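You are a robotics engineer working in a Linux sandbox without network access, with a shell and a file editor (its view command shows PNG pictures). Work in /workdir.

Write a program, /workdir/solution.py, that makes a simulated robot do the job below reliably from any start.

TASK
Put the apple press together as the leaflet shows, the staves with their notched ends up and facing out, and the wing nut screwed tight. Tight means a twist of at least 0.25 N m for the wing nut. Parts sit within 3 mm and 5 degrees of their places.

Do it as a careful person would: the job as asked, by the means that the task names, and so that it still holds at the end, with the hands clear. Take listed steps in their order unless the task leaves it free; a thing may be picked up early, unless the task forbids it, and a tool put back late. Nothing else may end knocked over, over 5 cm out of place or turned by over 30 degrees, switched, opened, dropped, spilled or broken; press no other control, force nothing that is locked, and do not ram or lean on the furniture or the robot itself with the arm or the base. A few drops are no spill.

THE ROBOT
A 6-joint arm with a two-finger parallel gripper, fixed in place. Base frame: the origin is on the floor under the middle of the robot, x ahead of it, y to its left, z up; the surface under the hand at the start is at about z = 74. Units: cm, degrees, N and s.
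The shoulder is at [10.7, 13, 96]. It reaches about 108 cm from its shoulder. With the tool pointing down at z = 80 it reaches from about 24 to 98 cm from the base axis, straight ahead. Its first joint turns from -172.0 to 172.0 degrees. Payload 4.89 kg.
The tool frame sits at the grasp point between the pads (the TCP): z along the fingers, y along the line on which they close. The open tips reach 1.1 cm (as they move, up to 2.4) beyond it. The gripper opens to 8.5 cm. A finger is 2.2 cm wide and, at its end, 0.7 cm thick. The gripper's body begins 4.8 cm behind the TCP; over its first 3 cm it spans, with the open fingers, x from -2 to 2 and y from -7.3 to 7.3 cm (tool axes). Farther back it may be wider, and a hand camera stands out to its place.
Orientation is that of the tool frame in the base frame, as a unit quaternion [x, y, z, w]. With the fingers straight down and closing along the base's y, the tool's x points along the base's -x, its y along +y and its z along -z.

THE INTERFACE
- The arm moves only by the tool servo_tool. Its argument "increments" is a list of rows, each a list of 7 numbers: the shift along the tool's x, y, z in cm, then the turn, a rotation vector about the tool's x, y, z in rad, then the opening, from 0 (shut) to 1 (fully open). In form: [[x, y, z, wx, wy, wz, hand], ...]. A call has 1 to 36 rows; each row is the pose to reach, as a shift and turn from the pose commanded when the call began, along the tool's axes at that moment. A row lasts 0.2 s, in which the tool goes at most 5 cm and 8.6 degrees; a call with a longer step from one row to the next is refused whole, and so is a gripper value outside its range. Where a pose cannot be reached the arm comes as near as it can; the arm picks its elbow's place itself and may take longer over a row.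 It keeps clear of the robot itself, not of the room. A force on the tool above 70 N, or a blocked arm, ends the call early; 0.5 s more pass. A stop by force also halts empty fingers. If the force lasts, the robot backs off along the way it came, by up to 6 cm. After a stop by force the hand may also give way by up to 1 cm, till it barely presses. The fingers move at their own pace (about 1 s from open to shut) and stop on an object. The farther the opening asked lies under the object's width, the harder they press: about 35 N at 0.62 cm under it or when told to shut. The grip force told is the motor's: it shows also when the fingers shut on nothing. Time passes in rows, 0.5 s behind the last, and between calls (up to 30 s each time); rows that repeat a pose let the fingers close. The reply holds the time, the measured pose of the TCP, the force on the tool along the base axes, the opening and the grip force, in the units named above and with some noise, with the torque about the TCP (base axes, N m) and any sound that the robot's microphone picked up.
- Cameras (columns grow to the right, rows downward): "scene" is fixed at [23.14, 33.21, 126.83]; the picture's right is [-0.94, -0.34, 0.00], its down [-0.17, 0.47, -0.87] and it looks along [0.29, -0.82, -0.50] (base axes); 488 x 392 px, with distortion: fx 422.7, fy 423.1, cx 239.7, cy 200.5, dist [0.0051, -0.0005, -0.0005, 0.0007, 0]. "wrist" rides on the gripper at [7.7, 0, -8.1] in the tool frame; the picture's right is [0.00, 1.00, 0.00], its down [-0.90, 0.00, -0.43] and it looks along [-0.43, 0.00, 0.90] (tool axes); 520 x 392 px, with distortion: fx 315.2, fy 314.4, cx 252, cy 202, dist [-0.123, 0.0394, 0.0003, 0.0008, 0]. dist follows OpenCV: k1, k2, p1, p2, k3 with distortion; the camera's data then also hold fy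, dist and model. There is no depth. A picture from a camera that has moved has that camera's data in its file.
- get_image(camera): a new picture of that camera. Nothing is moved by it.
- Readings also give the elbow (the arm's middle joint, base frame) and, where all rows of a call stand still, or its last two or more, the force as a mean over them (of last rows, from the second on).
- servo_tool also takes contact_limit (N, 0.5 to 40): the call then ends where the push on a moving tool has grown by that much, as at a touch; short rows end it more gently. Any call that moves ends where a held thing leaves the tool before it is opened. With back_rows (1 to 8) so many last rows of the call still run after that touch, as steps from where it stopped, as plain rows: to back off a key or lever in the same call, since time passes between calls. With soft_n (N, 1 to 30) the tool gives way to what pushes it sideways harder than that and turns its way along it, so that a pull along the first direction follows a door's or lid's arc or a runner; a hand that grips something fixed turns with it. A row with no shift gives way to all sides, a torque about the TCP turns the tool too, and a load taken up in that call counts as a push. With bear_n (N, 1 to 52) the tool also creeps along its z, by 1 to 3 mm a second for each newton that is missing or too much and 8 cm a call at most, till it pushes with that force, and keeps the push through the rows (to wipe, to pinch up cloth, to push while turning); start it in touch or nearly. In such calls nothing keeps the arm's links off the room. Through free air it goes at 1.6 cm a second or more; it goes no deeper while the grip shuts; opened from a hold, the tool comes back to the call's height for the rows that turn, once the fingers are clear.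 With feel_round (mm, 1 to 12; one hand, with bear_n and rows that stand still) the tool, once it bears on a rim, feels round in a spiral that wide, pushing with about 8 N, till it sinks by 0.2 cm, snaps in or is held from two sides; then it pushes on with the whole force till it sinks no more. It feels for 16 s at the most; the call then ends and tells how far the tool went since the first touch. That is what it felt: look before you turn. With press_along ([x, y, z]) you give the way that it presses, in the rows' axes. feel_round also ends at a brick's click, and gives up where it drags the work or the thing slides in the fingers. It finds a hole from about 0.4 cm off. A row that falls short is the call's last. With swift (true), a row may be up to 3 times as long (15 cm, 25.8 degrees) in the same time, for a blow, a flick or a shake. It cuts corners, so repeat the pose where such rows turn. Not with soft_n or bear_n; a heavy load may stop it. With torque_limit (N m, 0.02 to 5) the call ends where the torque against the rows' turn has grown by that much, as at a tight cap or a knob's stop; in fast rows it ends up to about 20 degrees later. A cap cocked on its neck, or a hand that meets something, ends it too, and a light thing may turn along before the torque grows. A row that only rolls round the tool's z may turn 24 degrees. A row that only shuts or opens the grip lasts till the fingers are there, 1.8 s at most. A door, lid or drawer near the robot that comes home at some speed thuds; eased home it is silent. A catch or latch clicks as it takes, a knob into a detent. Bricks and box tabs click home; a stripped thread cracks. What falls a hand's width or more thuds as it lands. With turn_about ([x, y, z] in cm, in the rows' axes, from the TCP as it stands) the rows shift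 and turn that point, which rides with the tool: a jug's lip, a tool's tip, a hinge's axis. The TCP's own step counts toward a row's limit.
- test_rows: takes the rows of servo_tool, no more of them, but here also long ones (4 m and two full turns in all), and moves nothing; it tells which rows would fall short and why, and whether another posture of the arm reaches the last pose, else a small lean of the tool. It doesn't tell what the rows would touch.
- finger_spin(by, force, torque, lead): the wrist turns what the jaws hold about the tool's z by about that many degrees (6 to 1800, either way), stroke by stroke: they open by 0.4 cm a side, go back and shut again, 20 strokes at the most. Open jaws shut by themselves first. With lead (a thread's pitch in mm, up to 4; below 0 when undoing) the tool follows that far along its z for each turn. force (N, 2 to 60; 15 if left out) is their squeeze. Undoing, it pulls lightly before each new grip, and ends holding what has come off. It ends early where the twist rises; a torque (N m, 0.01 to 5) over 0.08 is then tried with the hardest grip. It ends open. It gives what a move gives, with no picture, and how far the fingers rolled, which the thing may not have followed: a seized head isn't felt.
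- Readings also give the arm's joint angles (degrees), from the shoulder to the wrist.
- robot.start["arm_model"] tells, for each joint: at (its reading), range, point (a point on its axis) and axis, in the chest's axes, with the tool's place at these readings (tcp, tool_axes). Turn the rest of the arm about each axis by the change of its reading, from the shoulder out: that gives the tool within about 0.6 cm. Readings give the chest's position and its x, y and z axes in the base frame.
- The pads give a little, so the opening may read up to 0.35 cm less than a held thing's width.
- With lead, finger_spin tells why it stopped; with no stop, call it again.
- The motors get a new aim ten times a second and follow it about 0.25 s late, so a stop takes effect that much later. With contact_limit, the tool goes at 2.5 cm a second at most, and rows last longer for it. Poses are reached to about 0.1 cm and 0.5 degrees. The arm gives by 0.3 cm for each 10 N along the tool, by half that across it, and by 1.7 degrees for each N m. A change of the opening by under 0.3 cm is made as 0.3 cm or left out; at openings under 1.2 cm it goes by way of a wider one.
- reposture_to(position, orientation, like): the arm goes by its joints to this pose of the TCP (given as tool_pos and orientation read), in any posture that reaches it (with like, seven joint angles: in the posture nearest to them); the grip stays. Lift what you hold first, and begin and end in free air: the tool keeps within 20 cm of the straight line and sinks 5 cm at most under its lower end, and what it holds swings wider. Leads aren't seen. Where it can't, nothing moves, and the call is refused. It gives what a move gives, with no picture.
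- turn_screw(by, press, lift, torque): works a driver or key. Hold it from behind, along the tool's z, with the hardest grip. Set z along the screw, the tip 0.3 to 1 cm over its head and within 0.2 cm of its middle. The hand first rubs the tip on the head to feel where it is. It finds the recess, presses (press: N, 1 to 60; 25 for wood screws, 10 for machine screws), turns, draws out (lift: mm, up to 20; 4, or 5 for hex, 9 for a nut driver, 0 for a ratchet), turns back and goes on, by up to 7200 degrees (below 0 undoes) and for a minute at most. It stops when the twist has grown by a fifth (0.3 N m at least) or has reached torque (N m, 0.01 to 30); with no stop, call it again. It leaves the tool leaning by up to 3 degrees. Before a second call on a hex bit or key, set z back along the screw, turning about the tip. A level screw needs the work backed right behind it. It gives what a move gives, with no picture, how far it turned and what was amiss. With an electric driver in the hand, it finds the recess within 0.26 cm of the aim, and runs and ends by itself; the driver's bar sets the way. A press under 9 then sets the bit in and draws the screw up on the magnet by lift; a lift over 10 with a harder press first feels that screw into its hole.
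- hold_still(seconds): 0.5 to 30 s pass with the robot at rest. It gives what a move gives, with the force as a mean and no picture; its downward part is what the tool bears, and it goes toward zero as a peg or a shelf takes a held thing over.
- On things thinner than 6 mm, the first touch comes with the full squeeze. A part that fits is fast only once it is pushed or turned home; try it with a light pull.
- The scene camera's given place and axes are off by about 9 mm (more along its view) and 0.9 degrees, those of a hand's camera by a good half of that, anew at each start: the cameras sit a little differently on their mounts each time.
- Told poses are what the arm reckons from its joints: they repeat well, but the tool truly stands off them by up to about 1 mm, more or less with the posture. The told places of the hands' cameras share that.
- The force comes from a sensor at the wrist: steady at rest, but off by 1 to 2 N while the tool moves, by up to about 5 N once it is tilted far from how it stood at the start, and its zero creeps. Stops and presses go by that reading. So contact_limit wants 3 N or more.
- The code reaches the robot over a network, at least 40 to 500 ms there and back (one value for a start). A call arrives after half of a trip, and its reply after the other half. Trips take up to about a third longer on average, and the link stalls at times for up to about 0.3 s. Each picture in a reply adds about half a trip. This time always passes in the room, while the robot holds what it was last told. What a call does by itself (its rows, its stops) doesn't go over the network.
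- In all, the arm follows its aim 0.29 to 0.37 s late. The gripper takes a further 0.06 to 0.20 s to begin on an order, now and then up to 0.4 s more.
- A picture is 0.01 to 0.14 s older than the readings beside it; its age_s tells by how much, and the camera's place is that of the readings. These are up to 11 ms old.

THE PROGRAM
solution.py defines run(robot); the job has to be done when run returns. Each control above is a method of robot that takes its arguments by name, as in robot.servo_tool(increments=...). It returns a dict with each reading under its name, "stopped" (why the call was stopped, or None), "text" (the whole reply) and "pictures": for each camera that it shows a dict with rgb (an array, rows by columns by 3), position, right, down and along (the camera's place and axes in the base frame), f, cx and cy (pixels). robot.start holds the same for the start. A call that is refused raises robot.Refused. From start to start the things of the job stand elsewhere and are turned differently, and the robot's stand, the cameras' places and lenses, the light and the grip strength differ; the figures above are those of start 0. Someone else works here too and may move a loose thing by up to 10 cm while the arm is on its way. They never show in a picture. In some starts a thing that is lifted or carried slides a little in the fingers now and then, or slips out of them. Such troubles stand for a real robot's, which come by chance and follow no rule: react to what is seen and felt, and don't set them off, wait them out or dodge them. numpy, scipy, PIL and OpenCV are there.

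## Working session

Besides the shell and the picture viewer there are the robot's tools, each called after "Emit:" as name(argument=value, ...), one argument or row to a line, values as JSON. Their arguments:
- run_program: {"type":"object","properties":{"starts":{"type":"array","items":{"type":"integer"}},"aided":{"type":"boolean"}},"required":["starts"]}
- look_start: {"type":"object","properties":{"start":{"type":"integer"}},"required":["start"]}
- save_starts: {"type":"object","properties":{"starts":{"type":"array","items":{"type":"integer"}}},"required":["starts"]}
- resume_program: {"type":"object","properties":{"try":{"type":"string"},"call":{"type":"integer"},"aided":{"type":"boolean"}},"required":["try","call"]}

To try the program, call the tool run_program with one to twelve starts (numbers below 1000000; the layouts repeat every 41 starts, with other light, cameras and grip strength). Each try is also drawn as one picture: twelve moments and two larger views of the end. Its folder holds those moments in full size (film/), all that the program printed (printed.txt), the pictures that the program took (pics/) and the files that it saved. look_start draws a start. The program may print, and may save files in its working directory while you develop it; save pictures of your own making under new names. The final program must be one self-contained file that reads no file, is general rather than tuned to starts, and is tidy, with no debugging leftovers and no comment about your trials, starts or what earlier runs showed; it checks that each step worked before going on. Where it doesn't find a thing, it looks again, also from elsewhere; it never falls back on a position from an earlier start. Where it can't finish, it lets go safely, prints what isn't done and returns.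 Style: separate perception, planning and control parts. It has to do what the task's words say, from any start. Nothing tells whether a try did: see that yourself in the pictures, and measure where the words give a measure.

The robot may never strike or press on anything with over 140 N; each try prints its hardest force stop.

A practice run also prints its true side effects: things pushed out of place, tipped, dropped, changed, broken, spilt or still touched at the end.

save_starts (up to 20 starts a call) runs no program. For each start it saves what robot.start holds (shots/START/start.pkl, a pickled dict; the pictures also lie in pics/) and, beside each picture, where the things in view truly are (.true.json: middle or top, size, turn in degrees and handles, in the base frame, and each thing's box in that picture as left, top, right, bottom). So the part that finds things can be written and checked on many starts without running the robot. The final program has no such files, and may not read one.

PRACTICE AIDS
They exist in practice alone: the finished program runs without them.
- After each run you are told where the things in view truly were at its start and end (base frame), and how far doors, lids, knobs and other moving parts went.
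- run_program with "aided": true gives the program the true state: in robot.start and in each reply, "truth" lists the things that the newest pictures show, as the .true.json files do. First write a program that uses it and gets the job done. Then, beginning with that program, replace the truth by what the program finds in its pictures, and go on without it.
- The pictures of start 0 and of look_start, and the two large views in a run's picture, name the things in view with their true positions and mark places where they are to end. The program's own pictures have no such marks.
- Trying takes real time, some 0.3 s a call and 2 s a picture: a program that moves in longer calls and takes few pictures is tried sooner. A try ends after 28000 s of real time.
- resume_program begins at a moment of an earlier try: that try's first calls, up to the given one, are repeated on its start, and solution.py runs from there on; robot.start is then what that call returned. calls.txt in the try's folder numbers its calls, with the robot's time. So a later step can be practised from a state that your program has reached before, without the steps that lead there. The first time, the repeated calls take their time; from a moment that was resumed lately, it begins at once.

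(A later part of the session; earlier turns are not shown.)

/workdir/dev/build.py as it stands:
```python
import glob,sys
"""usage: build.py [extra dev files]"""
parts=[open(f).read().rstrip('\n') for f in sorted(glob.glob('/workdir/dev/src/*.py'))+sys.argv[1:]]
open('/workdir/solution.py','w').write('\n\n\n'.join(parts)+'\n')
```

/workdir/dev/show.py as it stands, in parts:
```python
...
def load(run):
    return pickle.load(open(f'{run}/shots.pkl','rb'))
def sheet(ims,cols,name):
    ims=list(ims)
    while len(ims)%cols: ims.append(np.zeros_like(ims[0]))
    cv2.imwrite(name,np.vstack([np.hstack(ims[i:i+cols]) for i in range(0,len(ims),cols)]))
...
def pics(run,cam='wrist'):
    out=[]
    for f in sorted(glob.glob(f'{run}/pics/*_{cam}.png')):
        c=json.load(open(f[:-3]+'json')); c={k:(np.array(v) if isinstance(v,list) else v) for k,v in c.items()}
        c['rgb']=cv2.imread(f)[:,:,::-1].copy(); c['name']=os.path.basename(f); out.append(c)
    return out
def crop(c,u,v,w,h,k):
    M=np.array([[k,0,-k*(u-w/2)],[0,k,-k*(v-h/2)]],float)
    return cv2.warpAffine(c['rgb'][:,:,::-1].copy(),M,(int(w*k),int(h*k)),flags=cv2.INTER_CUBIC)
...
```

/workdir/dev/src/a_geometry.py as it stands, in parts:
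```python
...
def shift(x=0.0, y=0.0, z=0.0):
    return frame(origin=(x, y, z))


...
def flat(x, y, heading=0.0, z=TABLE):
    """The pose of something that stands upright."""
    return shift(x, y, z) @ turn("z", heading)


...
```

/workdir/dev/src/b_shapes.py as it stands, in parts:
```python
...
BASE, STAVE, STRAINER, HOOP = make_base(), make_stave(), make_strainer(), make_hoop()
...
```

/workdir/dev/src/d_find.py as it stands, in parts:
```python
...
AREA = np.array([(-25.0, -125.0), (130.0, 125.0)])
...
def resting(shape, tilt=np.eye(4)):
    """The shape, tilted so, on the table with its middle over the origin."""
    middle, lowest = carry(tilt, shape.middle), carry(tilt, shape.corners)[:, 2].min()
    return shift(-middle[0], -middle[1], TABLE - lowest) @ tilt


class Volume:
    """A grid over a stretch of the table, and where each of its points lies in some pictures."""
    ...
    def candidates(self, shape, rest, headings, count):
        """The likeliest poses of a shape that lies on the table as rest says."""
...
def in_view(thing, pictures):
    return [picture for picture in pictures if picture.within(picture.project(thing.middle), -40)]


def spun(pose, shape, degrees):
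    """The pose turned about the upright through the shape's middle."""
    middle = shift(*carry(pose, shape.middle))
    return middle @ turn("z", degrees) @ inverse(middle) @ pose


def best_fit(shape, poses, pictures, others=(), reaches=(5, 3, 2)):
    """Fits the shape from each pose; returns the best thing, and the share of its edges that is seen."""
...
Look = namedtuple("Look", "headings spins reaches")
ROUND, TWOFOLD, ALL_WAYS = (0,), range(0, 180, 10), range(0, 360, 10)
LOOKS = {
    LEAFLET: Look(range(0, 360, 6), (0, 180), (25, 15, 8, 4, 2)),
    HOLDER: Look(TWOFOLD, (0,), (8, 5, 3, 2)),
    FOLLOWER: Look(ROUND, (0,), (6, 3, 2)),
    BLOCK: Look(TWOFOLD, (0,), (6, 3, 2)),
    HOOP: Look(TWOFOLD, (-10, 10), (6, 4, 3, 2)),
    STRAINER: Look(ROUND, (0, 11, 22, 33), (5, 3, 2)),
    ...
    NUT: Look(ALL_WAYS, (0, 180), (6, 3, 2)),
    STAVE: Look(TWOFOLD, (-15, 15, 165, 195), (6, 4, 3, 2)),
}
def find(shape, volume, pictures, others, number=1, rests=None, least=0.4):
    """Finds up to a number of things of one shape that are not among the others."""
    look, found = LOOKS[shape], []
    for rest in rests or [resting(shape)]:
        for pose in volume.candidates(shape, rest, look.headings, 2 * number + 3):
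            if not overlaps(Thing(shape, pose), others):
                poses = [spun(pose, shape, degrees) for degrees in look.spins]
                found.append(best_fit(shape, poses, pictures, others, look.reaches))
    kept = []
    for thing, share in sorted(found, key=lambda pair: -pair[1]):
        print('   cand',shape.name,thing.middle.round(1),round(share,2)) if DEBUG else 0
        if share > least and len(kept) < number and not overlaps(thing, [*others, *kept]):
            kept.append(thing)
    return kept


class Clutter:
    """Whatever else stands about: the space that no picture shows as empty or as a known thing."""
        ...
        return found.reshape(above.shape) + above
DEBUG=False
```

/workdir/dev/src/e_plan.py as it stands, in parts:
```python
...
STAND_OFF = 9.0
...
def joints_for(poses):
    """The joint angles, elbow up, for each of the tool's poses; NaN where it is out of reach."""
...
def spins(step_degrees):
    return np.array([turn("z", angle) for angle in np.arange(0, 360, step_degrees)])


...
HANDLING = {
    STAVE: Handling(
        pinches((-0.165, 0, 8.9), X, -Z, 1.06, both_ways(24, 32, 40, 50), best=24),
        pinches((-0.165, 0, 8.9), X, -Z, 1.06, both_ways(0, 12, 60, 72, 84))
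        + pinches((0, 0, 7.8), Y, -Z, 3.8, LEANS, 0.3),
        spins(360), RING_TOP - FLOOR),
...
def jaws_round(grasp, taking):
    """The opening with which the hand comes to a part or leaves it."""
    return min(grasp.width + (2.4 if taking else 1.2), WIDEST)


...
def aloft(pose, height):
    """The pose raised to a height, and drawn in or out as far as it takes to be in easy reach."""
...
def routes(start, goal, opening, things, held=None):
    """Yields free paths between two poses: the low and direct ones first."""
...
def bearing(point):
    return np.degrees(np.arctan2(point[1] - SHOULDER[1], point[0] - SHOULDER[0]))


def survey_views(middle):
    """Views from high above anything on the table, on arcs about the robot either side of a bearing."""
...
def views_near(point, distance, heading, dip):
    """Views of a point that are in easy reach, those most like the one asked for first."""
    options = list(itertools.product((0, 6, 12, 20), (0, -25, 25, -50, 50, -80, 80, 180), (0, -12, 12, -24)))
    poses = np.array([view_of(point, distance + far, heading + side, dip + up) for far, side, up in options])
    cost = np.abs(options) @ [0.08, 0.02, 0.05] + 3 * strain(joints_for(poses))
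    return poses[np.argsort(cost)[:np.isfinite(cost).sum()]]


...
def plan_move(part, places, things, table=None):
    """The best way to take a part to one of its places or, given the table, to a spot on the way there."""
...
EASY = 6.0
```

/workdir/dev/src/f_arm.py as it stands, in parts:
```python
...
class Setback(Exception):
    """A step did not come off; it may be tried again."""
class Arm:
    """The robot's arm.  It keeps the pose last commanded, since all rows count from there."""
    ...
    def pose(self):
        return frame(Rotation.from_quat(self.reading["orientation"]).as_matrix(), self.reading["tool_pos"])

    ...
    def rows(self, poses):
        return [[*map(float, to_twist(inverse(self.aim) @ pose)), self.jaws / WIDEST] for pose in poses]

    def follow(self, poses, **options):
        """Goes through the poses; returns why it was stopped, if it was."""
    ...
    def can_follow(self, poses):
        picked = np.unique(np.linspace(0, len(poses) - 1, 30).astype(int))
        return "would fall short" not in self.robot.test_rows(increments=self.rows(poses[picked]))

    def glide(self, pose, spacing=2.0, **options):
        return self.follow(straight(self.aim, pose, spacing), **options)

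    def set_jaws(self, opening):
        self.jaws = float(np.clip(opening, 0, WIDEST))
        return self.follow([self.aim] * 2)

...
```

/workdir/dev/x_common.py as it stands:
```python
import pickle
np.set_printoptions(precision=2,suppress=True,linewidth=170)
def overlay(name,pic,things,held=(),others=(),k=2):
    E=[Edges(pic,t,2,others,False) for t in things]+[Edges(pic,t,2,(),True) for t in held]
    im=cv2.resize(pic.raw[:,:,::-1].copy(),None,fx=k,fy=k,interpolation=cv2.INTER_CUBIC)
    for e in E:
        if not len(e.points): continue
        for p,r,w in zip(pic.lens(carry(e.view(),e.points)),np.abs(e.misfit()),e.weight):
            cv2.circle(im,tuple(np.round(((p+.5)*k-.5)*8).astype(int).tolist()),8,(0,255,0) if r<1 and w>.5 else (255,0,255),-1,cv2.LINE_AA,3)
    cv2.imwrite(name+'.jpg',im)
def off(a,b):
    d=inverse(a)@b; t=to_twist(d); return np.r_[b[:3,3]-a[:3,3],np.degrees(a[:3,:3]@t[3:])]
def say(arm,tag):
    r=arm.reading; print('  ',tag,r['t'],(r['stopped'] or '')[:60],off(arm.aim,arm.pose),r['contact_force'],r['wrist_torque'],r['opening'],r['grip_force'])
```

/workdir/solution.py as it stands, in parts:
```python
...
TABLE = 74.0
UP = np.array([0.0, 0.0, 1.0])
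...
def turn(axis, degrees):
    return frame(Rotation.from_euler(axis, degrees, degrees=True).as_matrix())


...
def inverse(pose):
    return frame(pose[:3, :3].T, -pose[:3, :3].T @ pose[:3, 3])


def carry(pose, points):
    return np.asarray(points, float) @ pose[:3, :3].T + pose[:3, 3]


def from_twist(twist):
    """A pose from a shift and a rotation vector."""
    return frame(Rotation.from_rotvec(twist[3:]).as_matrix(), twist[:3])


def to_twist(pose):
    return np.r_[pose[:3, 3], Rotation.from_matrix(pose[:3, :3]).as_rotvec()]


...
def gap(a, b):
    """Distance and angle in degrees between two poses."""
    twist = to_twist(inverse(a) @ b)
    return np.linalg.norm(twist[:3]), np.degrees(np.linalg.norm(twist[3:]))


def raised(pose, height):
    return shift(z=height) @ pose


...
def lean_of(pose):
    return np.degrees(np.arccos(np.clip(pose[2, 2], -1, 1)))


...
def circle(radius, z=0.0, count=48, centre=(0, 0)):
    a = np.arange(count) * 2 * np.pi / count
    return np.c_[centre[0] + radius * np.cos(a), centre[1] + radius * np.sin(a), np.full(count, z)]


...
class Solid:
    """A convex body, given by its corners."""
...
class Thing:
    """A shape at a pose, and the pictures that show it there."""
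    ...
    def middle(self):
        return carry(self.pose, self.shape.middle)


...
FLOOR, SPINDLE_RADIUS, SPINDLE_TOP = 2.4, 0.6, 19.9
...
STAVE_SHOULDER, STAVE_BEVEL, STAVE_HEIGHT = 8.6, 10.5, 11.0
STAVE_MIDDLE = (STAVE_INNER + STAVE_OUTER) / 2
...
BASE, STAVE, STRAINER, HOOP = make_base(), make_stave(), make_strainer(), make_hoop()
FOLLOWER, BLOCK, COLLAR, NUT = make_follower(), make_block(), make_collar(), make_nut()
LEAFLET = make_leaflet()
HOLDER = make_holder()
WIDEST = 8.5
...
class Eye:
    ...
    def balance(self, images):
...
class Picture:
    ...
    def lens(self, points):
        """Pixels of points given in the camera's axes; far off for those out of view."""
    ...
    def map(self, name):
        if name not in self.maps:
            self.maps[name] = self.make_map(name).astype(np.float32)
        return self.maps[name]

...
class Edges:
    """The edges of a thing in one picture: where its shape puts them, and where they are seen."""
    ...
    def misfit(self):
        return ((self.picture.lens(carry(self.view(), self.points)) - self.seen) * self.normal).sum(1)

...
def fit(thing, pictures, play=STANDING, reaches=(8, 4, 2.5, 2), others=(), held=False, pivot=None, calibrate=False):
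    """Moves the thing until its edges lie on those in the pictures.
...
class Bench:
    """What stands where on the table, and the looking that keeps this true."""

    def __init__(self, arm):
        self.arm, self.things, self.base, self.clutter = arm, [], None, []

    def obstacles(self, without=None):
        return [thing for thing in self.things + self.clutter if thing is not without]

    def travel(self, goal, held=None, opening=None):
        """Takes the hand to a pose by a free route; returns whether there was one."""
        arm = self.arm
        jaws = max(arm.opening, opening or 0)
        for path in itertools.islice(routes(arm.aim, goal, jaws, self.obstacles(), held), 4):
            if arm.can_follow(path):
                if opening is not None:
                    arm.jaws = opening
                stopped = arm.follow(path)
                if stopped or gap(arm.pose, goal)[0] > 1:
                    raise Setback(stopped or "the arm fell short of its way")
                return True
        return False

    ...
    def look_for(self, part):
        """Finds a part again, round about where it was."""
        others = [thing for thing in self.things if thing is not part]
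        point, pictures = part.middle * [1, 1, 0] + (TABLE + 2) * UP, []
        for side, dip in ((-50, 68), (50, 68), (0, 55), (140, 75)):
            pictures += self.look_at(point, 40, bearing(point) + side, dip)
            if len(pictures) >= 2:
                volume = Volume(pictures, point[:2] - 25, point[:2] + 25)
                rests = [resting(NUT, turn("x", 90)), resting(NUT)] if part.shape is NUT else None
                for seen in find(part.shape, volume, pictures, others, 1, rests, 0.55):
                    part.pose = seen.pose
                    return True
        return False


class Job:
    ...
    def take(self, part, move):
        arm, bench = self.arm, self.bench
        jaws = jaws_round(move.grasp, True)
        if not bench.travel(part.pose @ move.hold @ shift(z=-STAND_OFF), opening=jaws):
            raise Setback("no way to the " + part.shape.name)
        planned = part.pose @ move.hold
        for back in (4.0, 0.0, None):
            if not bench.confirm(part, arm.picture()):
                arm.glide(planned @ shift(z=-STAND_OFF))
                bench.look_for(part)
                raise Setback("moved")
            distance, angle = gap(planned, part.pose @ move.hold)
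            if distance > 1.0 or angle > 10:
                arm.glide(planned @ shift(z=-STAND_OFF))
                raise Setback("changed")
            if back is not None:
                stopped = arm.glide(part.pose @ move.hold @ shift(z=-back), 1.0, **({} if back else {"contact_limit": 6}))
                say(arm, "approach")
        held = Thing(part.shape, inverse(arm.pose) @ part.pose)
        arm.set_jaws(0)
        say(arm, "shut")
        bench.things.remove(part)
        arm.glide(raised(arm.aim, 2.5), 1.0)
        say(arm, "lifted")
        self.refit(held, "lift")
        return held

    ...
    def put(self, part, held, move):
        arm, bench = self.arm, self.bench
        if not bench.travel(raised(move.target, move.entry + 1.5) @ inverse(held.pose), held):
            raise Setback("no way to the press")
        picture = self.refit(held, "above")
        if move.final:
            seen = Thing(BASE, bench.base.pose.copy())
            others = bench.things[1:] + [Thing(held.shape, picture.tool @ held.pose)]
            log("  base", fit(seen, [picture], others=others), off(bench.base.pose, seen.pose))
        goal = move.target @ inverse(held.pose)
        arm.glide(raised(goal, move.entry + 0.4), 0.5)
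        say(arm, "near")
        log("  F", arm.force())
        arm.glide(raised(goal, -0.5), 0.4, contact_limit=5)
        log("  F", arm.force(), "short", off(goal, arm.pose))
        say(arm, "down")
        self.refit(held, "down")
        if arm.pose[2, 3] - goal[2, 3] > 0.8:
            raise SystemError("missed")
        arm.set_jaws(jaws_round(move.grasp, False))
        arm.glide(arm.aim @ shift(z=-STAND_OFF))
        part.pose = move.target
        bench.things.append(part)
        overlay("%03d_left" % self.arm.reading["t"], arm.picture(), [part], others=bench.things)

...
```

View /workdir/runs/012_start0/film.png

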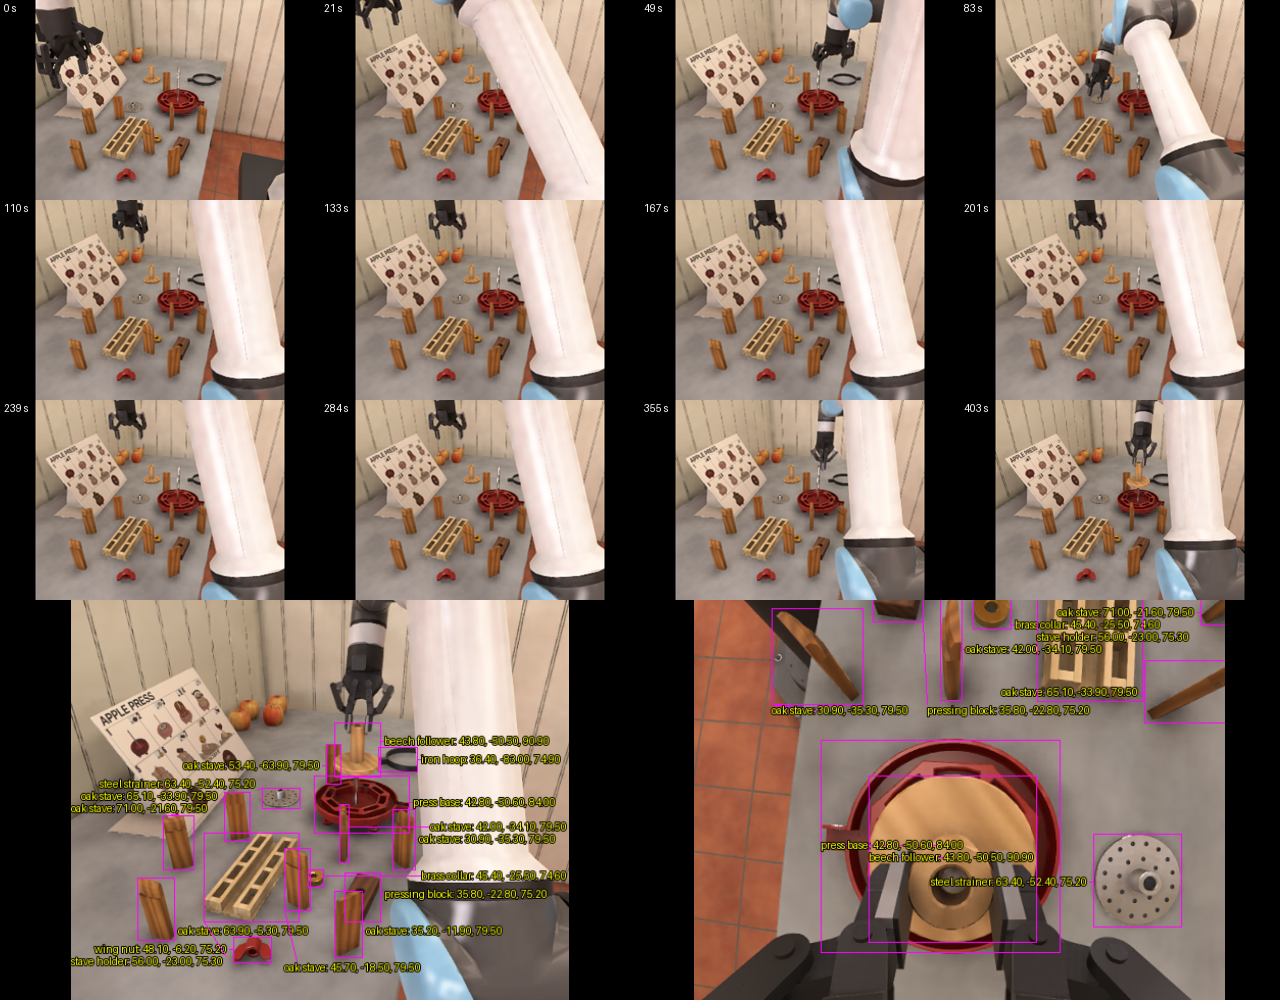

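```bash
cd /workdir; ls runs/012_start0/pics | grep png; grep -v test_rows runs/012_start0/calls.txt | cut -c1-150 | sed -n 30,100p; cat dev/show.py
```

```text
000_scene.png
000_wrist.png
005_wrist.png
008_wrist.png
012_wrist.png
015_wrist.png
019_wrist.png
022_wrist.png
026_wrist.png
029_wrist.png
033_wrist.png
037_wrist.png
041_wrist.png
045_wrist.png
049_wrist.png
052_wrist.png
058_wrist.png
062_wrist.png
065_wrist.png
070_wrist.png
303_wrist.png
305_wrist.png
307_wrist.png
311_wrist.png
315_wrist.png
322_wrist.png
325_wrist.png
329_wrist.png
332_wrist.png
334_wrist.png
337_wrist.png
341_wrist.png
347_wrist.png
43 85.4 s servo_tool
45 91.6 s servo_tool
46 94.5 s servo_tool
47 95.0 s get_image
49 100.0 s servo_tool
50 100.3 s get_image
52 104.2 s servo_tool
53 104.5 s get_image
55 110.3 s servo_tool
56 112.0 s servo_tool
57 112.3 s get_image
271 327.8 s servo_tool
272 328.1 s get_image
273 330.4 s servo_tool
274 330.7 s get_image
275 333.5 s servo_tool
276 333.8 s get_image
277 336.1 s servo_tool
278 337.7 s servo_tool
279 337.9 s get_image
281 343.7 s servo_tool
282 345.9 s servo_tool
283 346.2 s get_image
284 348.3 s servo_tool
285 349.6 s hold_still
286 354.6 s servo_tool
287 356.5 s servo_tool
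288 357.8 s hold_still
289 358.2 s get_image
290 360.5 s servo_tool
291 362.4 s servo_tool
292 362.7 s get_image
294 369.4 s servo_tool
295 372.6 s servo_tool
296 372.9 s get_image
297 375.0 s servo_tool
298 375.4 s get_image
299 378.1 s servo_tool
300 378.4 s get_image
301 380.5 s servo_tool
302 382.1 s servo_tool
303 382.4 s get_image
305 388.1 s servo_tool
306 392.7 s servo_tool
307 393.0 s get_image
308 394.7 s servo_tool
309 396.1 s hold_still
310 401.4 s servo_tool
311 402.7 s hold_still
312 403.0 s get_image
import sys,pickle,cv2,numpy as np
def load(run):
    return pickle.load(open(f'{run}/shots.pkl','rb'))
def sheet(ims,cols,name):
    ims=list(ims)
    while len(ims)%cols: ims.append(np.zeros_like(ims[0]))
    cv2.imwrite(name,np.vstack([np.hstack(ims[i:i+cols]) for i in range(0,len(ims),cols)]))
import glob,json,os
def pics(run,cam='wrist'):
    out=[]
    for f in sorted(glob.glob(f'{run}/pics/*_{cam}.png')):
        c=json.load(open(f[:-3]+'json')); c={k:(np.array(v) if isinstance(v,list) else v) for k,v in c.items()}
        c['rgb']=cv2.imread(f)[:,:,::-1].copy(); c['name']=os.path.basename(f); out.append(c)
    return out
def crop(c,u,v,w,h,k):
    M=np.array([[k,0,-k*(u-w/2)],[0,k,-k*(v-h/2)]],float)
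    return cv2.warpAffine(c['rgb'][:,:,::-1].copy(),M,(int(w*k),int(h*k)),flags=cv2.INTER_CUBIC)
def proj(c,P):
    P=np.asarray(P,float).reshape(-1,3); Q=(P-c['position'])@np.array([c['right'],c['down'],c['along']]).T
    x,y=Q[:,0]/Q[:,2],Q[:,1]/Q[:,2]; k1,k2,p1,p2,_=c['dist']; r=x*x+y*y; g=1+k1*r+k2*r*r
    return np.c_[c['f']*(x*g+2*p1*x*y+p2*(r+2*x*x))+c['cx'],c['fy']*(y*g+p1*(r+2*y*y)+2*p2*x*y)+c['cy']]
def ortho(c,o,ex,ey,w,h,k):
    """resample the picture on the plane through o: ex to the right, ey up, k px per cm, with a cm grid of ticks"""
    a=(np.arange(int(w*k))+.5)/k-w/2; b=h/2-(np.arange(int(h*k))+.5)/k
    P=np.asarray(o,float)+a[None,:,None]*np.asarray(ex,float)+b[:,None,None]*np.asarray(ey,float)
    U=proj(c,P).reshape(len(b),len(a),2).astype(np.float32)
    im=cv2.remap(c['rgb'][:,:,::-1].copy(),U[...,0],U[...,1],cv2.INTER_CUBIC)
    for i in range(-int(w/2),int(w/2)+1):
        for j in range(-int(h/2),int(h/2)+1):
            cv2.circle(im,(int((i+w/2)*k),int((h/2-j)*k)),2 if i or j else 4,(255,255,0),-1)
    return im
```

```bash
cd /workdir; sed -n 55,64p runs/012_start0/calls.txt | cut -c1-600; head -5 runs/012_start0/calls.txt | cut -c1-300; cat runs/012_start0/pics/070_wrist.json
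```

```text
55 110.3 s servo_tool
56 112.0 s servo_tool
57 112.3 s get_image
58 113.6 s test_rows
59 113.9 s test_rows
60 114.3 s test_rows
61 114.7 s test_rows
62 115.5 s test_rows
63 115.8 s test_rows
64 116.2 s test_rows
1 1.3 s servo_tool
2 1.6 s test_rows
3 5.9 s servo_tool
4 6.3 s get_image
5 6.8 s test_rows
{"position": [65.81, -54.28, 114.67], "right": [-0.9759, -0.2186, 0.0014], "down": [-0.2106, 0.942, 0.2612], "along": [-0.0585, 0.2546, -0.9652], "f": 315.2, "cx": 252.0, "cy": 202.0, "fy": 314.4, "dist": [-0.123, 0.0394, 0.0003, 0.0008, 0], "model": "radial", "age_s": 0.044}
```

```bash
cd /workdir/dev; cat > x3.py <<'E'
def run(robot):
    arm=Arm(robot); print(robot.start['text'])
    print(joints_for(arm.pose[None]))
    part=flat(63.33,-52.34); h=HANDLING[STRAINER]
    n=0
    for t in h.turns:
        goal=part@t@h.grasps[2].pose@shift(z=-9)
        q=joints_for(goal[None])[0]
        if np.isnan(q).any(): continue
        for path in itertools.islice(routes(arm.aim,goal,5,[]),1):
            picked=np.unique(np.linspace(0,len(path)-1,30).astype(int))
            r=robot.test_rows(increments=arm.rows(path[picked])); print(q,len(path),r['text'][:300])
E
python3 build.py x_common.py x3.py
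```

```text
(no output)
```

Emit:
resume_program(
  try="012_start0",
  call=57,
  aided=true,
)

```text
start 0: the program ran to its end; ended at 118 s after 17 calls; force stops 0; side effects: none; picture: runs/013_start0/film.png
truly, at the start (base frame, cm): press base middle [42.8, -50.6, 84.0], turned -87.0 degrees; oak stave middle [63.9, -5.3, 79.5], turned 178.0 degrees; oak stave middle [30.9, -35.3, 79.5], turned 139.0 degrees; oak stave middle [71.0, -21.6, 79.5], turned -147.0 degrees; oak stave middle [53.4, -63.9, 79.5], turned 16.0 degrees; oak stave middle [42.0, -34.1, 79.5], turned -80.0 degrees; oak stave middle [65.1, -33.9, 79.5], turned 36.0 degrees; oak stave middle [35.2, -11.9, 79.5], turned 49.0 degrees; oak stave middle [45.7, -18.5, 79.5], turned 165.0 degrees; steel strainer middle [63.6, -44.2, 75.2], turned 86.0 degrees; iron hoop middle [36.7, -83.2, 74.9], turned -157.0 degrees; beech follower middle [65.9, -75.0, 78.6], turned -47.0 degrees; pressing block middle [35.8, -22.8, 75.2], turned -95.0 degrees; brass collar middle [45.4, -25.5, 74.6], turned -110.0 degrees; wing nut middle [48.1, -6.2, 75.2], turned -160.0 degrees; stave holder middle [56.0, -23.0, 75.3], turned -90.0 degrees
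truly, at the end (base frame, cm): press base middle [42.8, -50.6, 84.0], turned -87.0 degrees; oak stave middle [63.9, -5.3, 79.5], turned 178.0 degrees; oak stave middle [30.9, -35.3, 79.5], turned 139.0 degrees; oak stave middle [71.0, -21.6, 79.5], turned -147.0 degrees; oak stave middle [53.4, -63.9, 79.5], turned 16.0 degrees; oak stave middle [42.0, -34.1, 79.5], turned -80.0 degrees; oak stave middle [65.1, -33.9, 79.5], turned 36.0 degrees; oak stave middle [35.2, -11.9, 79.5], turned 49.0 degrees; oak stave middle [45.7, -18.5, 79.5], turned 165.0 degrees; steel strainer middle [63.4, -52.4, 75.2], turned 84.0 degrees; iron hoop middle [36.7, -83.2, 74.9], turned -157.0 degrees; beech follower middle [65.9, -75.0, 78.6], turned -47.0 degrees; pressing block middle [35.8, -22.8, 75.2], turned -95.0 degrees; brass collar middle [45.4, -25.5, 74.6], turned -110.0 degrees; wing nut middle [48.1, -6.2, 75.2], turned -160.0 degrees; leaflet middle [87.1, -49.1, 87.3], turned -84.0 degrees
taken
[[ -48.09   31.89   64.71  105.72   95.11 -151.05]]
[-40.38  41.89  95.46 164.19 117.97  42.82] 33 would fall short: row 29, 30 (row 29: joint 6 at its end (1 is at the shoulder); short by 0.3 cm and 145.0 degrees; another posture of the arm reaches the last pose)
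[-44.3   39.59 102.68 176.16 108.32  25.07] 31 every row is in reach
[-49.43  37.88 107.62 183.03  96.48   8.37] 28 every row is in reach
[-55.13  36.82 109.96 184.34  83.78  -8.01] 26 every row is in reach
[-60.51  36.44 109.42 179.81  71.79 -24.91] 24 every row is in reach
[-64.77  36.8  105.97 169.54  61.97 -42.97] 22 every row is in reach
[-67.51  38.08  99.61 154.34  55.33 -62.28] 20 every row is in reach
[-68.72  40.71  90.34 135.93  52.27 -82.05] 18 every row is in reach
[ -68.63   45.08   78.22  116.62   52.5  -100.9 ] 16 every row is in reach
[ -67.5    51.32   63.37   98.04   55.33 -117.73] 14 every row is in reach
[ -65.61   59.6    45.26   80.4    59.96 -132.26] 12 every row is in reach
[ -63.15   72.34   18.47   60.61   65.75 -144.79] 11 every row is in reach
[-39.55  77.94   8.32  61.88 120.1  132.1 ] 44 would fall short: row 21, 22, 23, 24, 25, 26, 27, 28, 29, 30 (row 21: joint 6 at its end (1 is at the shoulder); short by 0.3 cm and 151.0 degrees; another posture of the arm reaches the last pose)
[-37.81  62.56  41.38  87.5  124.75 117.37] 42 would fall short: row 22, 23, 24, 25, 26, 27, 28, 29, 30 (row 22: joint 6 at its end (1 is at the shoulder); short by 0.2 cm and 152.0 degrees; another posture of the arm reaches the last pose)
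[-36.81  54.57  59.86 108.08 127.54 100.35] 40 would fall short: row 24, 25, 26, 27, 28, 29, 30 (row 24: joint 6 at its end (1 is at the shoulder); short by 0.3 cm and 147.0 degrees; another posture of the arm reaches the last pose)
[-36.76  48.91  74.41 128.56 127.69  81.45] 37 would fall short: row 25, 26, 27, 28, 29, 30 (row 25: joint 6 at its end (1 is at the shoulder); short by 0.2 cm and 148.0 degrees; another posture of the arm reaches the last pose)
[-37.88  44.86  86.11 147.88 124.56  61.83] 35 would fall short: row 26, 27, 28, 29, 30 (row 26: joint 6 at its end (1 is at the shoulder); short by 0.3 cm and 149.0 degrees; another posture of the arm reaches the last pose)
```

```bash
cd /workdir; python3 - <<'E'
import sys; sys.path.insert(0,'dev')
from show import *
P={p['name'][:3]:p for p in pics('runs/012_start0')}
sheet([crop(P[k],260,230,400,320,1.6) for k in ('303','305','307','311')],2,'v/a.png')
E
```

```text
(no output)
```

View /workdir/v/a.png

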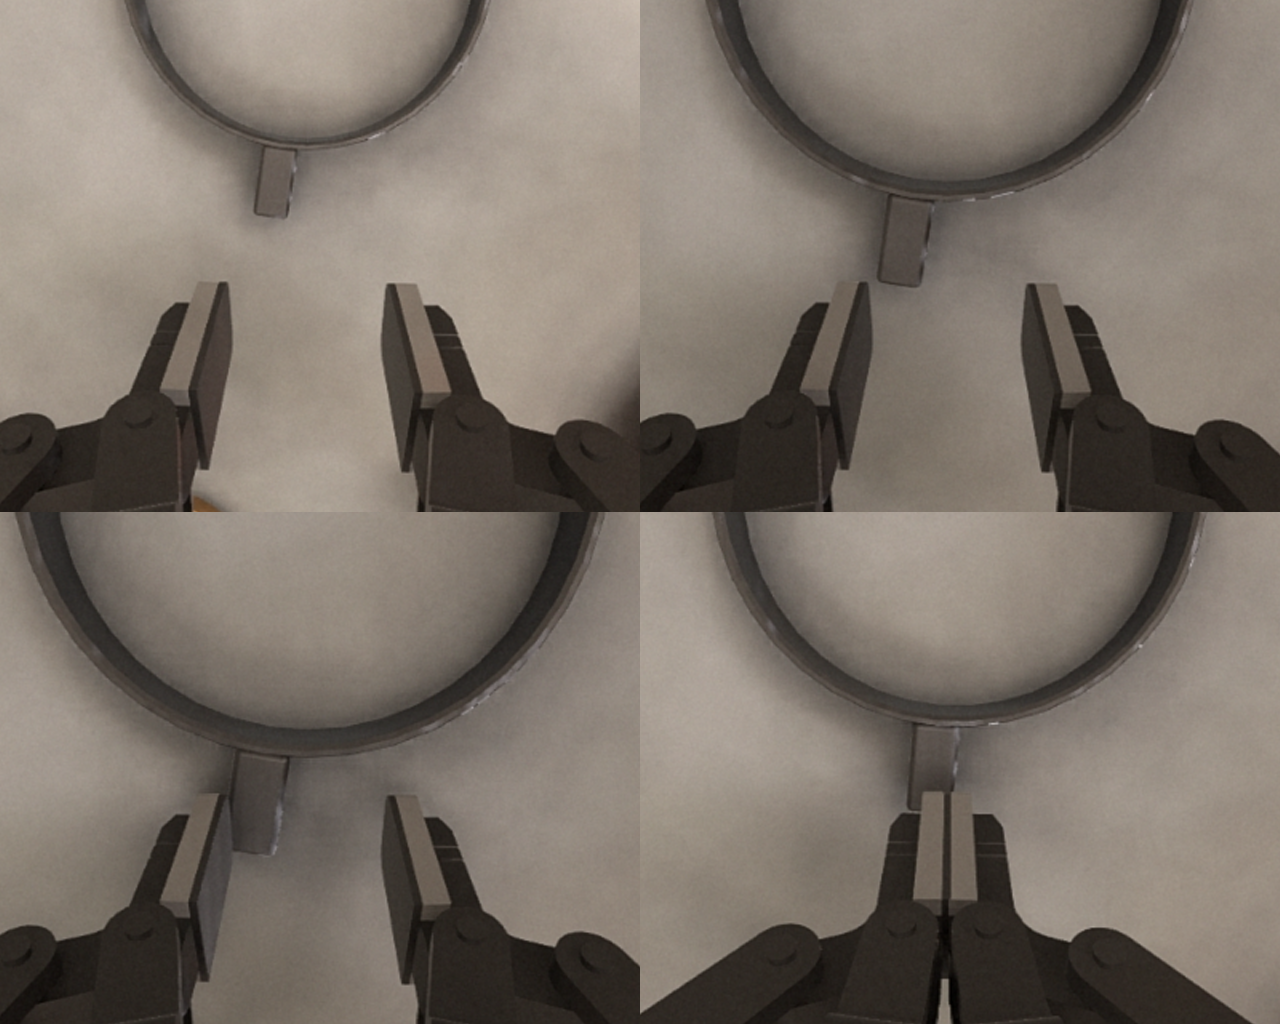

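```bash
cd /workdir/dev
cat > build.py <<'E'
"""usage: build.py [--final] [extra dev files]"""
import glob,sys
final='--final' in sys.argv
files=sorted(glob.glob('/workdir/dev/src/*.py'))+[a for a in sys.argv[1:] if a!='--final']
parts=[open(f).read().rstrip('\n') for f in files]
text='\n\n\n'.join(parts)+'\n'
if final: text=''.join(l for l in text.splitlines(True) if not l.rstrip().endswith('#D'))
open('/workdir/solution.py','w').write(text)
E
python3 - <<'E'
import re
p='/workdir/dev/src/d_find.py'; s=open(p).read()
s=s.replace("""        print('   cand',shape.name,thing.middle.round(1),round(share,2)) if DEBUG else 0\n""","")
s=s.replace("DEBUG=False","").rstrip()+"\n"
s=s.replace("HOOP: Look(TWOFOLD, (-10, 10), (6, 4, 3, 2)),","HOOP: Look(TWOFOLD, (0, -7, 7, -14, 14), (6, 4, 3, 2)),")
s=s.replace("STAVE: Look(TWOFOLD, (-15, 15, 165, 195), (6, 4, 3, 2)),","STAVE: Look(TWOFOLD, (0, -20, 20, 180, 160, 200), (6, 4, 3, 2)),")
open(p,'w').write(s)
p='/workdir/dev/src/f_arm.py'; s=open(p).read()
s=s.replace('''        return [[*map(float, to_twist(inverse(self.aim) @ pose)), self.jaws / WIDEST] for pose in poses]
''','''        """The poses as rows of the servo; turns run on smoothly past half a circle."""
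        rows, last = [], np.zeros(3)
        for pose in poses:
            twist = to_twist(inverse(self.aim) @ pose)
            other_way = twist[3:] * (1 - 2 * np.pi / max(np.linalg.norm(twist[3:]), 1e-9))
            last = min(twist[3:], other_way, key=lambda turning: np.linalg.norm(turning - last))
            rows.append([*map(float, twist[:3]), *map(float, last), self.jaws / WIDEST])
        return rows
''')
open(p,'w').write(s)
E
cat > src/g_job.py <<'E'
# =============================================================================
# The job
# =============================================================================

IN_HAND = np.array([0.4, 0.06, 0.4, 0.01, 0.08, 0.01])


class Bench:
    """What stands where on the table, and the looking that keeps this true."""

    def __init__(self, arm):
        self.arm, self.things, self.base, self.clutter = arm, [], None, []

    def obstacles(self, without=None):
        return [thing for thing in self.things + self.clutter if thing is not without]

    def travel(self, goal, held=None, opening=None):
        """Takes the hand to a pose by a free route; returns whether there was one."""
        arm = self.arm
        jaws = max(arm.opening, opening or 0)
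        for path in itertools.islice(routes(arm.aim, goal, jaws, self.obstacles(), held), 4):
            if arm.can_follow(path):
                if opening is not None:
                    arm.jaws = opening
                stopped = arm.follow(path)
                if stopped or gap(arm.pose, goal)[0] > 1:
                    raise Setback(stopped or "the arm fell short of its way")
                return True
        return False

    def look_at(self, point, distance, heading, dip):
        for view in views_near(point, distance, heading, dip)[:8]:
            if self.travel(view, opening=WIDEST):
                return [self.arm.picture()]
        return []

    def survey(self, middle):
        arm, pictures = self.arm, []
        arm.glide(aloft(arm.aim, 114), 4)
        for view in survey_views(middle):
            if self.travel(view, opening=WIDEST):
                pictures.append(arm.picture())
        arm.eye.balance([picture.raw for picture in pictures])
        volume = Volume(pictures, *AREA, cell=1.0)
        self.base = base = Thing(BASE, volume.candidates(BASE, resting(BASE), ALL_WAYS, 1)[0])
        fit(base, in_view(base, pictures), reaches=(14, 10, 6, 4, 3), calibrate=True)
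        self.things = [base] + find(LEAFLET, volume, pictures, [base], least=0.2)
        close = []
        for side, dip in ((-95, 70), (0, 50), (95, 70)):
            close += self.look_at(carry(base.pose, 5 * UP), 33, bearing(base.middle) + side, dip)
        pictures = close + pictures
        fit(base, in_view(base, pictures), reaches=(12, 8, 5, 3), calibrate=True)
        base.pose = best_fit(BASE, base.pose @ spins(45), close, reaches=(3, 2))[0].pose
        share = fit(base, in_view(base, pictures), reaches=(3, 2, 2), calibrate=True)
        log("base", share)  #D
        volume = Volume(pictures, *AREA)
        for shape in LOOKS:
            if shape is not LEAFLET:
                rests = [resting(NUT, turn("x", 90))] if shape is NUT else None
                self.things += find(shape, volume, pictures, self.things, 8 if shape is STAVE else 1, rests)
        self.clutter = [Thing(Clutter(pictures, self.things), np.eye(4))]

    def confirm(self, part, pictures):
        """Whether the last picture shows the part about where it was; all of them then refine its pose."""
        look, others = LOOKS[part.shape], [thing for thing in self.things if thing is not part]
        poses = [spun(part.pose, part.shape, degrees) for degrees in look.spins]
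        seen, share = best_fit(part.shape, poses, pictures[-1:], others, look.reaches)
        log("  confirm", part.shape.name, round(share, 2), off(part.pose, seen.pose))  #D
        if share < 0.5:
            overlay("%03d_lost" % self.arm.reading["t"], pictures[-1], [seen], others=others)  #D
            return False
        if len(pictures) > 1 and np.linalg.norm(seen.middle - part.middle) < 0.5:
            seen = best_fit(part.shape, [part.pose, seen.pose], pictures, others, (3, 2))[0]
        part.pose = seen.pose
        return True

    def look_for(self, part):
        """Finds a part again, round about where it was."""
        others = [thing for thing in self.things if thing is not part]
        point, pictures = part.middle * [1, 1, 0] + (TABLE + 2) * UP, []
        for side, dip in ((-50, 68), (50, 68), (0, 55), (140, 75)):
            pictures += self.look_at(point, 40, bearing(point) + side, dip)
            if len(pictures) >= 2:
                volume = Volume(pictures, point[:2] - 25, point[:2] + 25)
                rests = [resting(NUT, turn("x", 90)), resting(NUT)] if part.shape is NUT else None
                for seen in find(part.shape, volume, pictures, others, 1, rests, 0.55):
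                    part.pose = seen.pose
                    return True
        return False


class Job:
    def __init__(self, robot):
        self.arm = Arm(robot)
        self.bench = Bench(self.arm)
        self.done = []

    def take(self, part, move):
        arm, bench = self.arm, self.bench
        planned, pictures = part.pose @ move.hold, []
        if not bench.travel(planned @ shift(z=-STAND_OFF), opening=jaws_round(move.grasp, True)):
            raise Setback("no way to the " + part.shape.name)
        for back in (4.0, 0.0, None):
            pictures.append(arm.picture())
            if not bench.confirm(part, pictures):
                arm.glide(planned @ shift(z=-STAND_OFF))
                bench.look_for(part)
                raise Setback("moved")
            move = adapted(move, part, planned)
            distance, angle = gap(planned, part.pose @ move.hold)
            if distance > 1.0 or angle > 10:
                arm.glide(planned @ shift(z=-STAND_OFF))
                raise Setback("changed")
            if back is not None:
                stopped = arm.glide(part.pose @ move.hold @ shift(z=-back), 1.0, **({} if back else {"contact_limit": 6}))
                say(arm, "approach")  #D
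        slack = to_twist(inverse(arm.pose) @ part.pose @ move.hold) * [1, 0, 1, 0, 1, 0]
        held = Thing(part.shape, from_twist(slack) @ inverse(move.hold))
        arm.set_jaws(0)
        say(arm, "shut")  #D
        if abs(arm.opening - move.grasp.width) > 0.5:
            arm.set_jaws(jaws_round(move.grasp, True))
            arm.glide(planned @ shift(z=-STAND_OFF))
            raise Setback("no grip")
        bench.things.remove(part)
        arm.glide(raised(arm.aim, 2.5), 1.0)
        say(arm, "lifted")  #D
        self.refit(held, "lift")
        return held, move

    def refit(self, held, tag):
        picture, was = self.arm.picture(), held.pose.copy()
        share = fit(held, [picture], IN_HAND, held=True, pivot=inverse(held.pose)[:3, 3])
        log("  held", tag, round(share, 2), off(picture.tool @ was, picture.tool @ held.pose))  #D
        overlay("%03d_%s" % (self.arm.reading["t"], tag), picture, [], [held])  #D
        return picture

    def put(self, part, held, move):
        arm, bench = self.arm, self.bench
        if not bench.travel(raised(move.target, move.entry + 1.5) @ inverse(held.pose), held):
            raise SystemError("no way to the press")
        picture = self.refit(held, "above")
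        target = move.target
        if move.final:
            seen = Thing(BASE, bench.base.pose.copy())
            others = bench.things[1:] + [Thing(held.shape, picture.tool @ held.pose)]
            share = fit(seen, [picture], [0.15, 0.15, 0.003, 0.0005, 0.0005, 0.02], others=others)
            log("  base", round(share, 2), off(bench.base.pose, seen.pose))  #D
            target = seen.pose @ inverse(bench.base.pose) @ target
        goal = target @ inverse(held.pose)
        arm.glide(raised(goal, move.entry + 0.4), 0.5)
        say(arm, "near")  #D
        for limit in (4, 6, 8, 10):
            arm.glide(raised(goal, -0.8), 0.4, contact_limit=limit)
            short = arm.pose[2, 3] - goal[2, 3]
            say(arm, "down %.2f" % short)  #D
            if short < 0.5:
                break
            if abs(short - move.entry) < 0.5:
                arm.reading = arm.robot.servo_tool(increments=arm.rows([arm.aim] * 3), bear_n=8, feel_round=4, press_along=list(map(float, -arm.aim[2, :3])))
                arm.aim = arm.pose
                log(arm.reading["text"].split("\n")[0], arm.reading["stopped"])  #D
                say(arm, "felt %s" % off(goal, arm.pose))  #D
        self.refit(held, "down")
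        log("   height", (arm.pose @ held.pose)[2, 3] - TABLE)  #D
        if short > 0.8:
            raise SystemError("missed")
        arm.set_jaws(jaws_round(move.grasp, False))
        arm.glide(arm.aim @ shift(z=-STAND_OFF))
        part.pose = move.target
        bench.things.append(part)
        overlay("%03d_left" % self.arm.reading["t"], arm.picture(), [part], others=bench.things)  #D

    def mount(self, parts, places):
        bench = self.bench
        for _ in range(6):
            moves = [(plan_move(part, places, bench.obstacles()), part) for part in parts]
            move, part = min(moves, key=lambda pair: pair[0].cost)
            if move.cost > EASY:
                move = plan_move(part, places, bench.obstacles(), bench.clutter[0].shape.table)
            log(part.shape.name, part.middle, "cost", round(move.cost, 1), move.final, "lean", lean_of(part.pose @ move.hold).round())  #D
            if not np.isfinite(move.cost):
                raise SystemError("no plan")
            try:
                self.put(part, *self.take(part, move))
            except Setback as setback:
                log("setback", setback)  #D
                continue
            if move.final:
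                self.done.append(part)
                return part
        raise SystemError("gave up")

    def loose(self, shape):
        return [thing for thing in self.bench.things if thing.shape is shape and thing not in self.done]

    def steps(self):
        base = self.bench.base
        yield STRAINER, lambda: [raised(base.pose, FLOOR)]
        for _ in range(8):
            pockets = [base.pose @ spin @ shift(STAVE_MIDDLE, 0, FLOOR) for spin in spins(45)]
            yield STAVE, lambda: [p for p in pockets if all(gap(p, d.pose)[0] > 1 for d in self.done)]
        yield HOOP, lambda: [raised(base.pose, FLOOR + STAVE_SHOULDER) @ turn("z", 90)]
        yield FOLLOWER, lambda: [raised(base.pose, 4.8)]
        yield BLOCK, lambda: [raised(base.pose, 14.0) @ turn("z", 90)]
        yield COLLAR, lambda: [raised(base.pose, 16.4)]
E
cat >> src/e_plan.py <<'E'


def adapted(move, part, planned):
    """The move for a part whose pose is now better known, with the hand as near as may be to the planned pose."""
    turns = HANDLING[part.shape].turns
    turns = spins(1) if len(turns) > 2 else turns
    spin = turns[(part.pose @ turns @ move.hold * planned)[:, :3, :3].sum((1, 2)).argmax()]
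    return move._replace(hold=spin @ move.hold, target=move.target @ inverse(spin))
E
cat > x_common.py <<'E'
import pickle,time
np.set_printoptions(precision=2,suppress=True,linewidth=170)
log=print
def overlay(name,pic,things,held=(),others=(),k=2):
    E=[Edges(pic,t,2,others,False) for t in things]+[Edges(pic,t,2,(),True) for t in held]
    im=cv2.resize(pic.raw[:,:,::-1].copy(),None,fx=k,fy=k,interpolation=cv2.INTER_CUBIC)
    for e in E:
        if not len(e.points): continue
        for p,r,w in zip(pic.lens(carry(e.view(),e.points)),np.abs(e.misfit()),e.weight):
            cv2.circle(im,tuple(np.round(((p+.5)*k-.5)*8).astype(int).tolist()),8,(0,255,0) if r<1 and w>.5 else (255,0,255),-1,cv2.LINE_AA,3)
    cv2.imwrite(name+'.jpg',im)
def off(a,b):
    d=inverse(a)@b; t=to_twist(d); return np.r_[b[:3,3]-a[:3,3],np.degrees(a[:3,:3]@t[3:])]
def say(arm,tag):
    r=arm.reading; print('  ',tag,'t',r['t'],(r['stopped'] or '')[:40],off(arm.aim,arm.pose),r['contact_force'],r['wrist_torque'],r['opening'],r['grip_force'])
SHAPES={s.name:s for s in (BASE,STAVE,STRAINER,HOOP,FOLLOWER,BLOCK,COLLAR,NUT,LEAFLET,HOLDER)}
class Counted:
    def __init__(s,robot): s.r,s.n,s.start,s.Refused=robot,0,robot.start,robot.Refused
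    def __getattr__(s,k):
        def f(**a):
            s.n+=1; return getattr(s.r,k)(**a)
        return f
def save_state(job):
    b,a=job.bench,job.arm
    pickle.dump(dict(things=[(t.shape.name,t.pose,t in job.done) for t in b.things],mount=a.eye.mount,grey=a.eye.grey,aim=a.aim,jaws=a.jaws,n=a.robot.n,
        clutter={k:(v.corners if k=='table' else v) for k,v in b.clutter[0].shape.__dict__.items()}),open('state_%d.pkl'%a.robot.n,'wb'))
    print('STATE',a.robot.n,'t',a.reading['t'])
def load_state(job,path):
    d=pickle.load(open(path,'rb')); b,a=job.bench,job.arm
    b.things=[Thing(SHAPES[n],p) for n,p,_ in d['things']]; b.base=b.things[0]
    job.done=[t for t,x in zip(b.things,d['things']) if x[2]]
    a.eye.mount,a.eye.grey,a.aim,a.jaws=d['mount'],d['grey'],d['aim'],d['jaws']
    if hasattr(a.robot,'n'): a.robot.n=d['n']
    c=Clutter.__new__(Clutter); c.__dict__.update(d['clutter']); c.table=Solid(c.table); b.clutter=[Thing(c,np.eye(4))]
E
cat > x2.py <<'E'
RESUME=None
def run(robot):
    job=Job(Counted(robot))
    if RESUME: load_state(job,RESUME)
    else:
        sc=robot.start['pictures']['scene']
        g=np.array(sc['position'])+np.array(sc['along'])*(80-sc['position'][2])/sc['along'][2]
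        job.bench.survey(bearing(g)); print([t.shape.name for t in job.bench.things])
    try:
        for shape,places in itertools.islice(job.steps(),len(job.done),None):
            save_state(job); job.mount(job.loose(shape),places())
        save_state(job)
    except SystemError as e: print('END',e)
E
python3 build.py x_common.py x2.py
```

```text
(no output)
```

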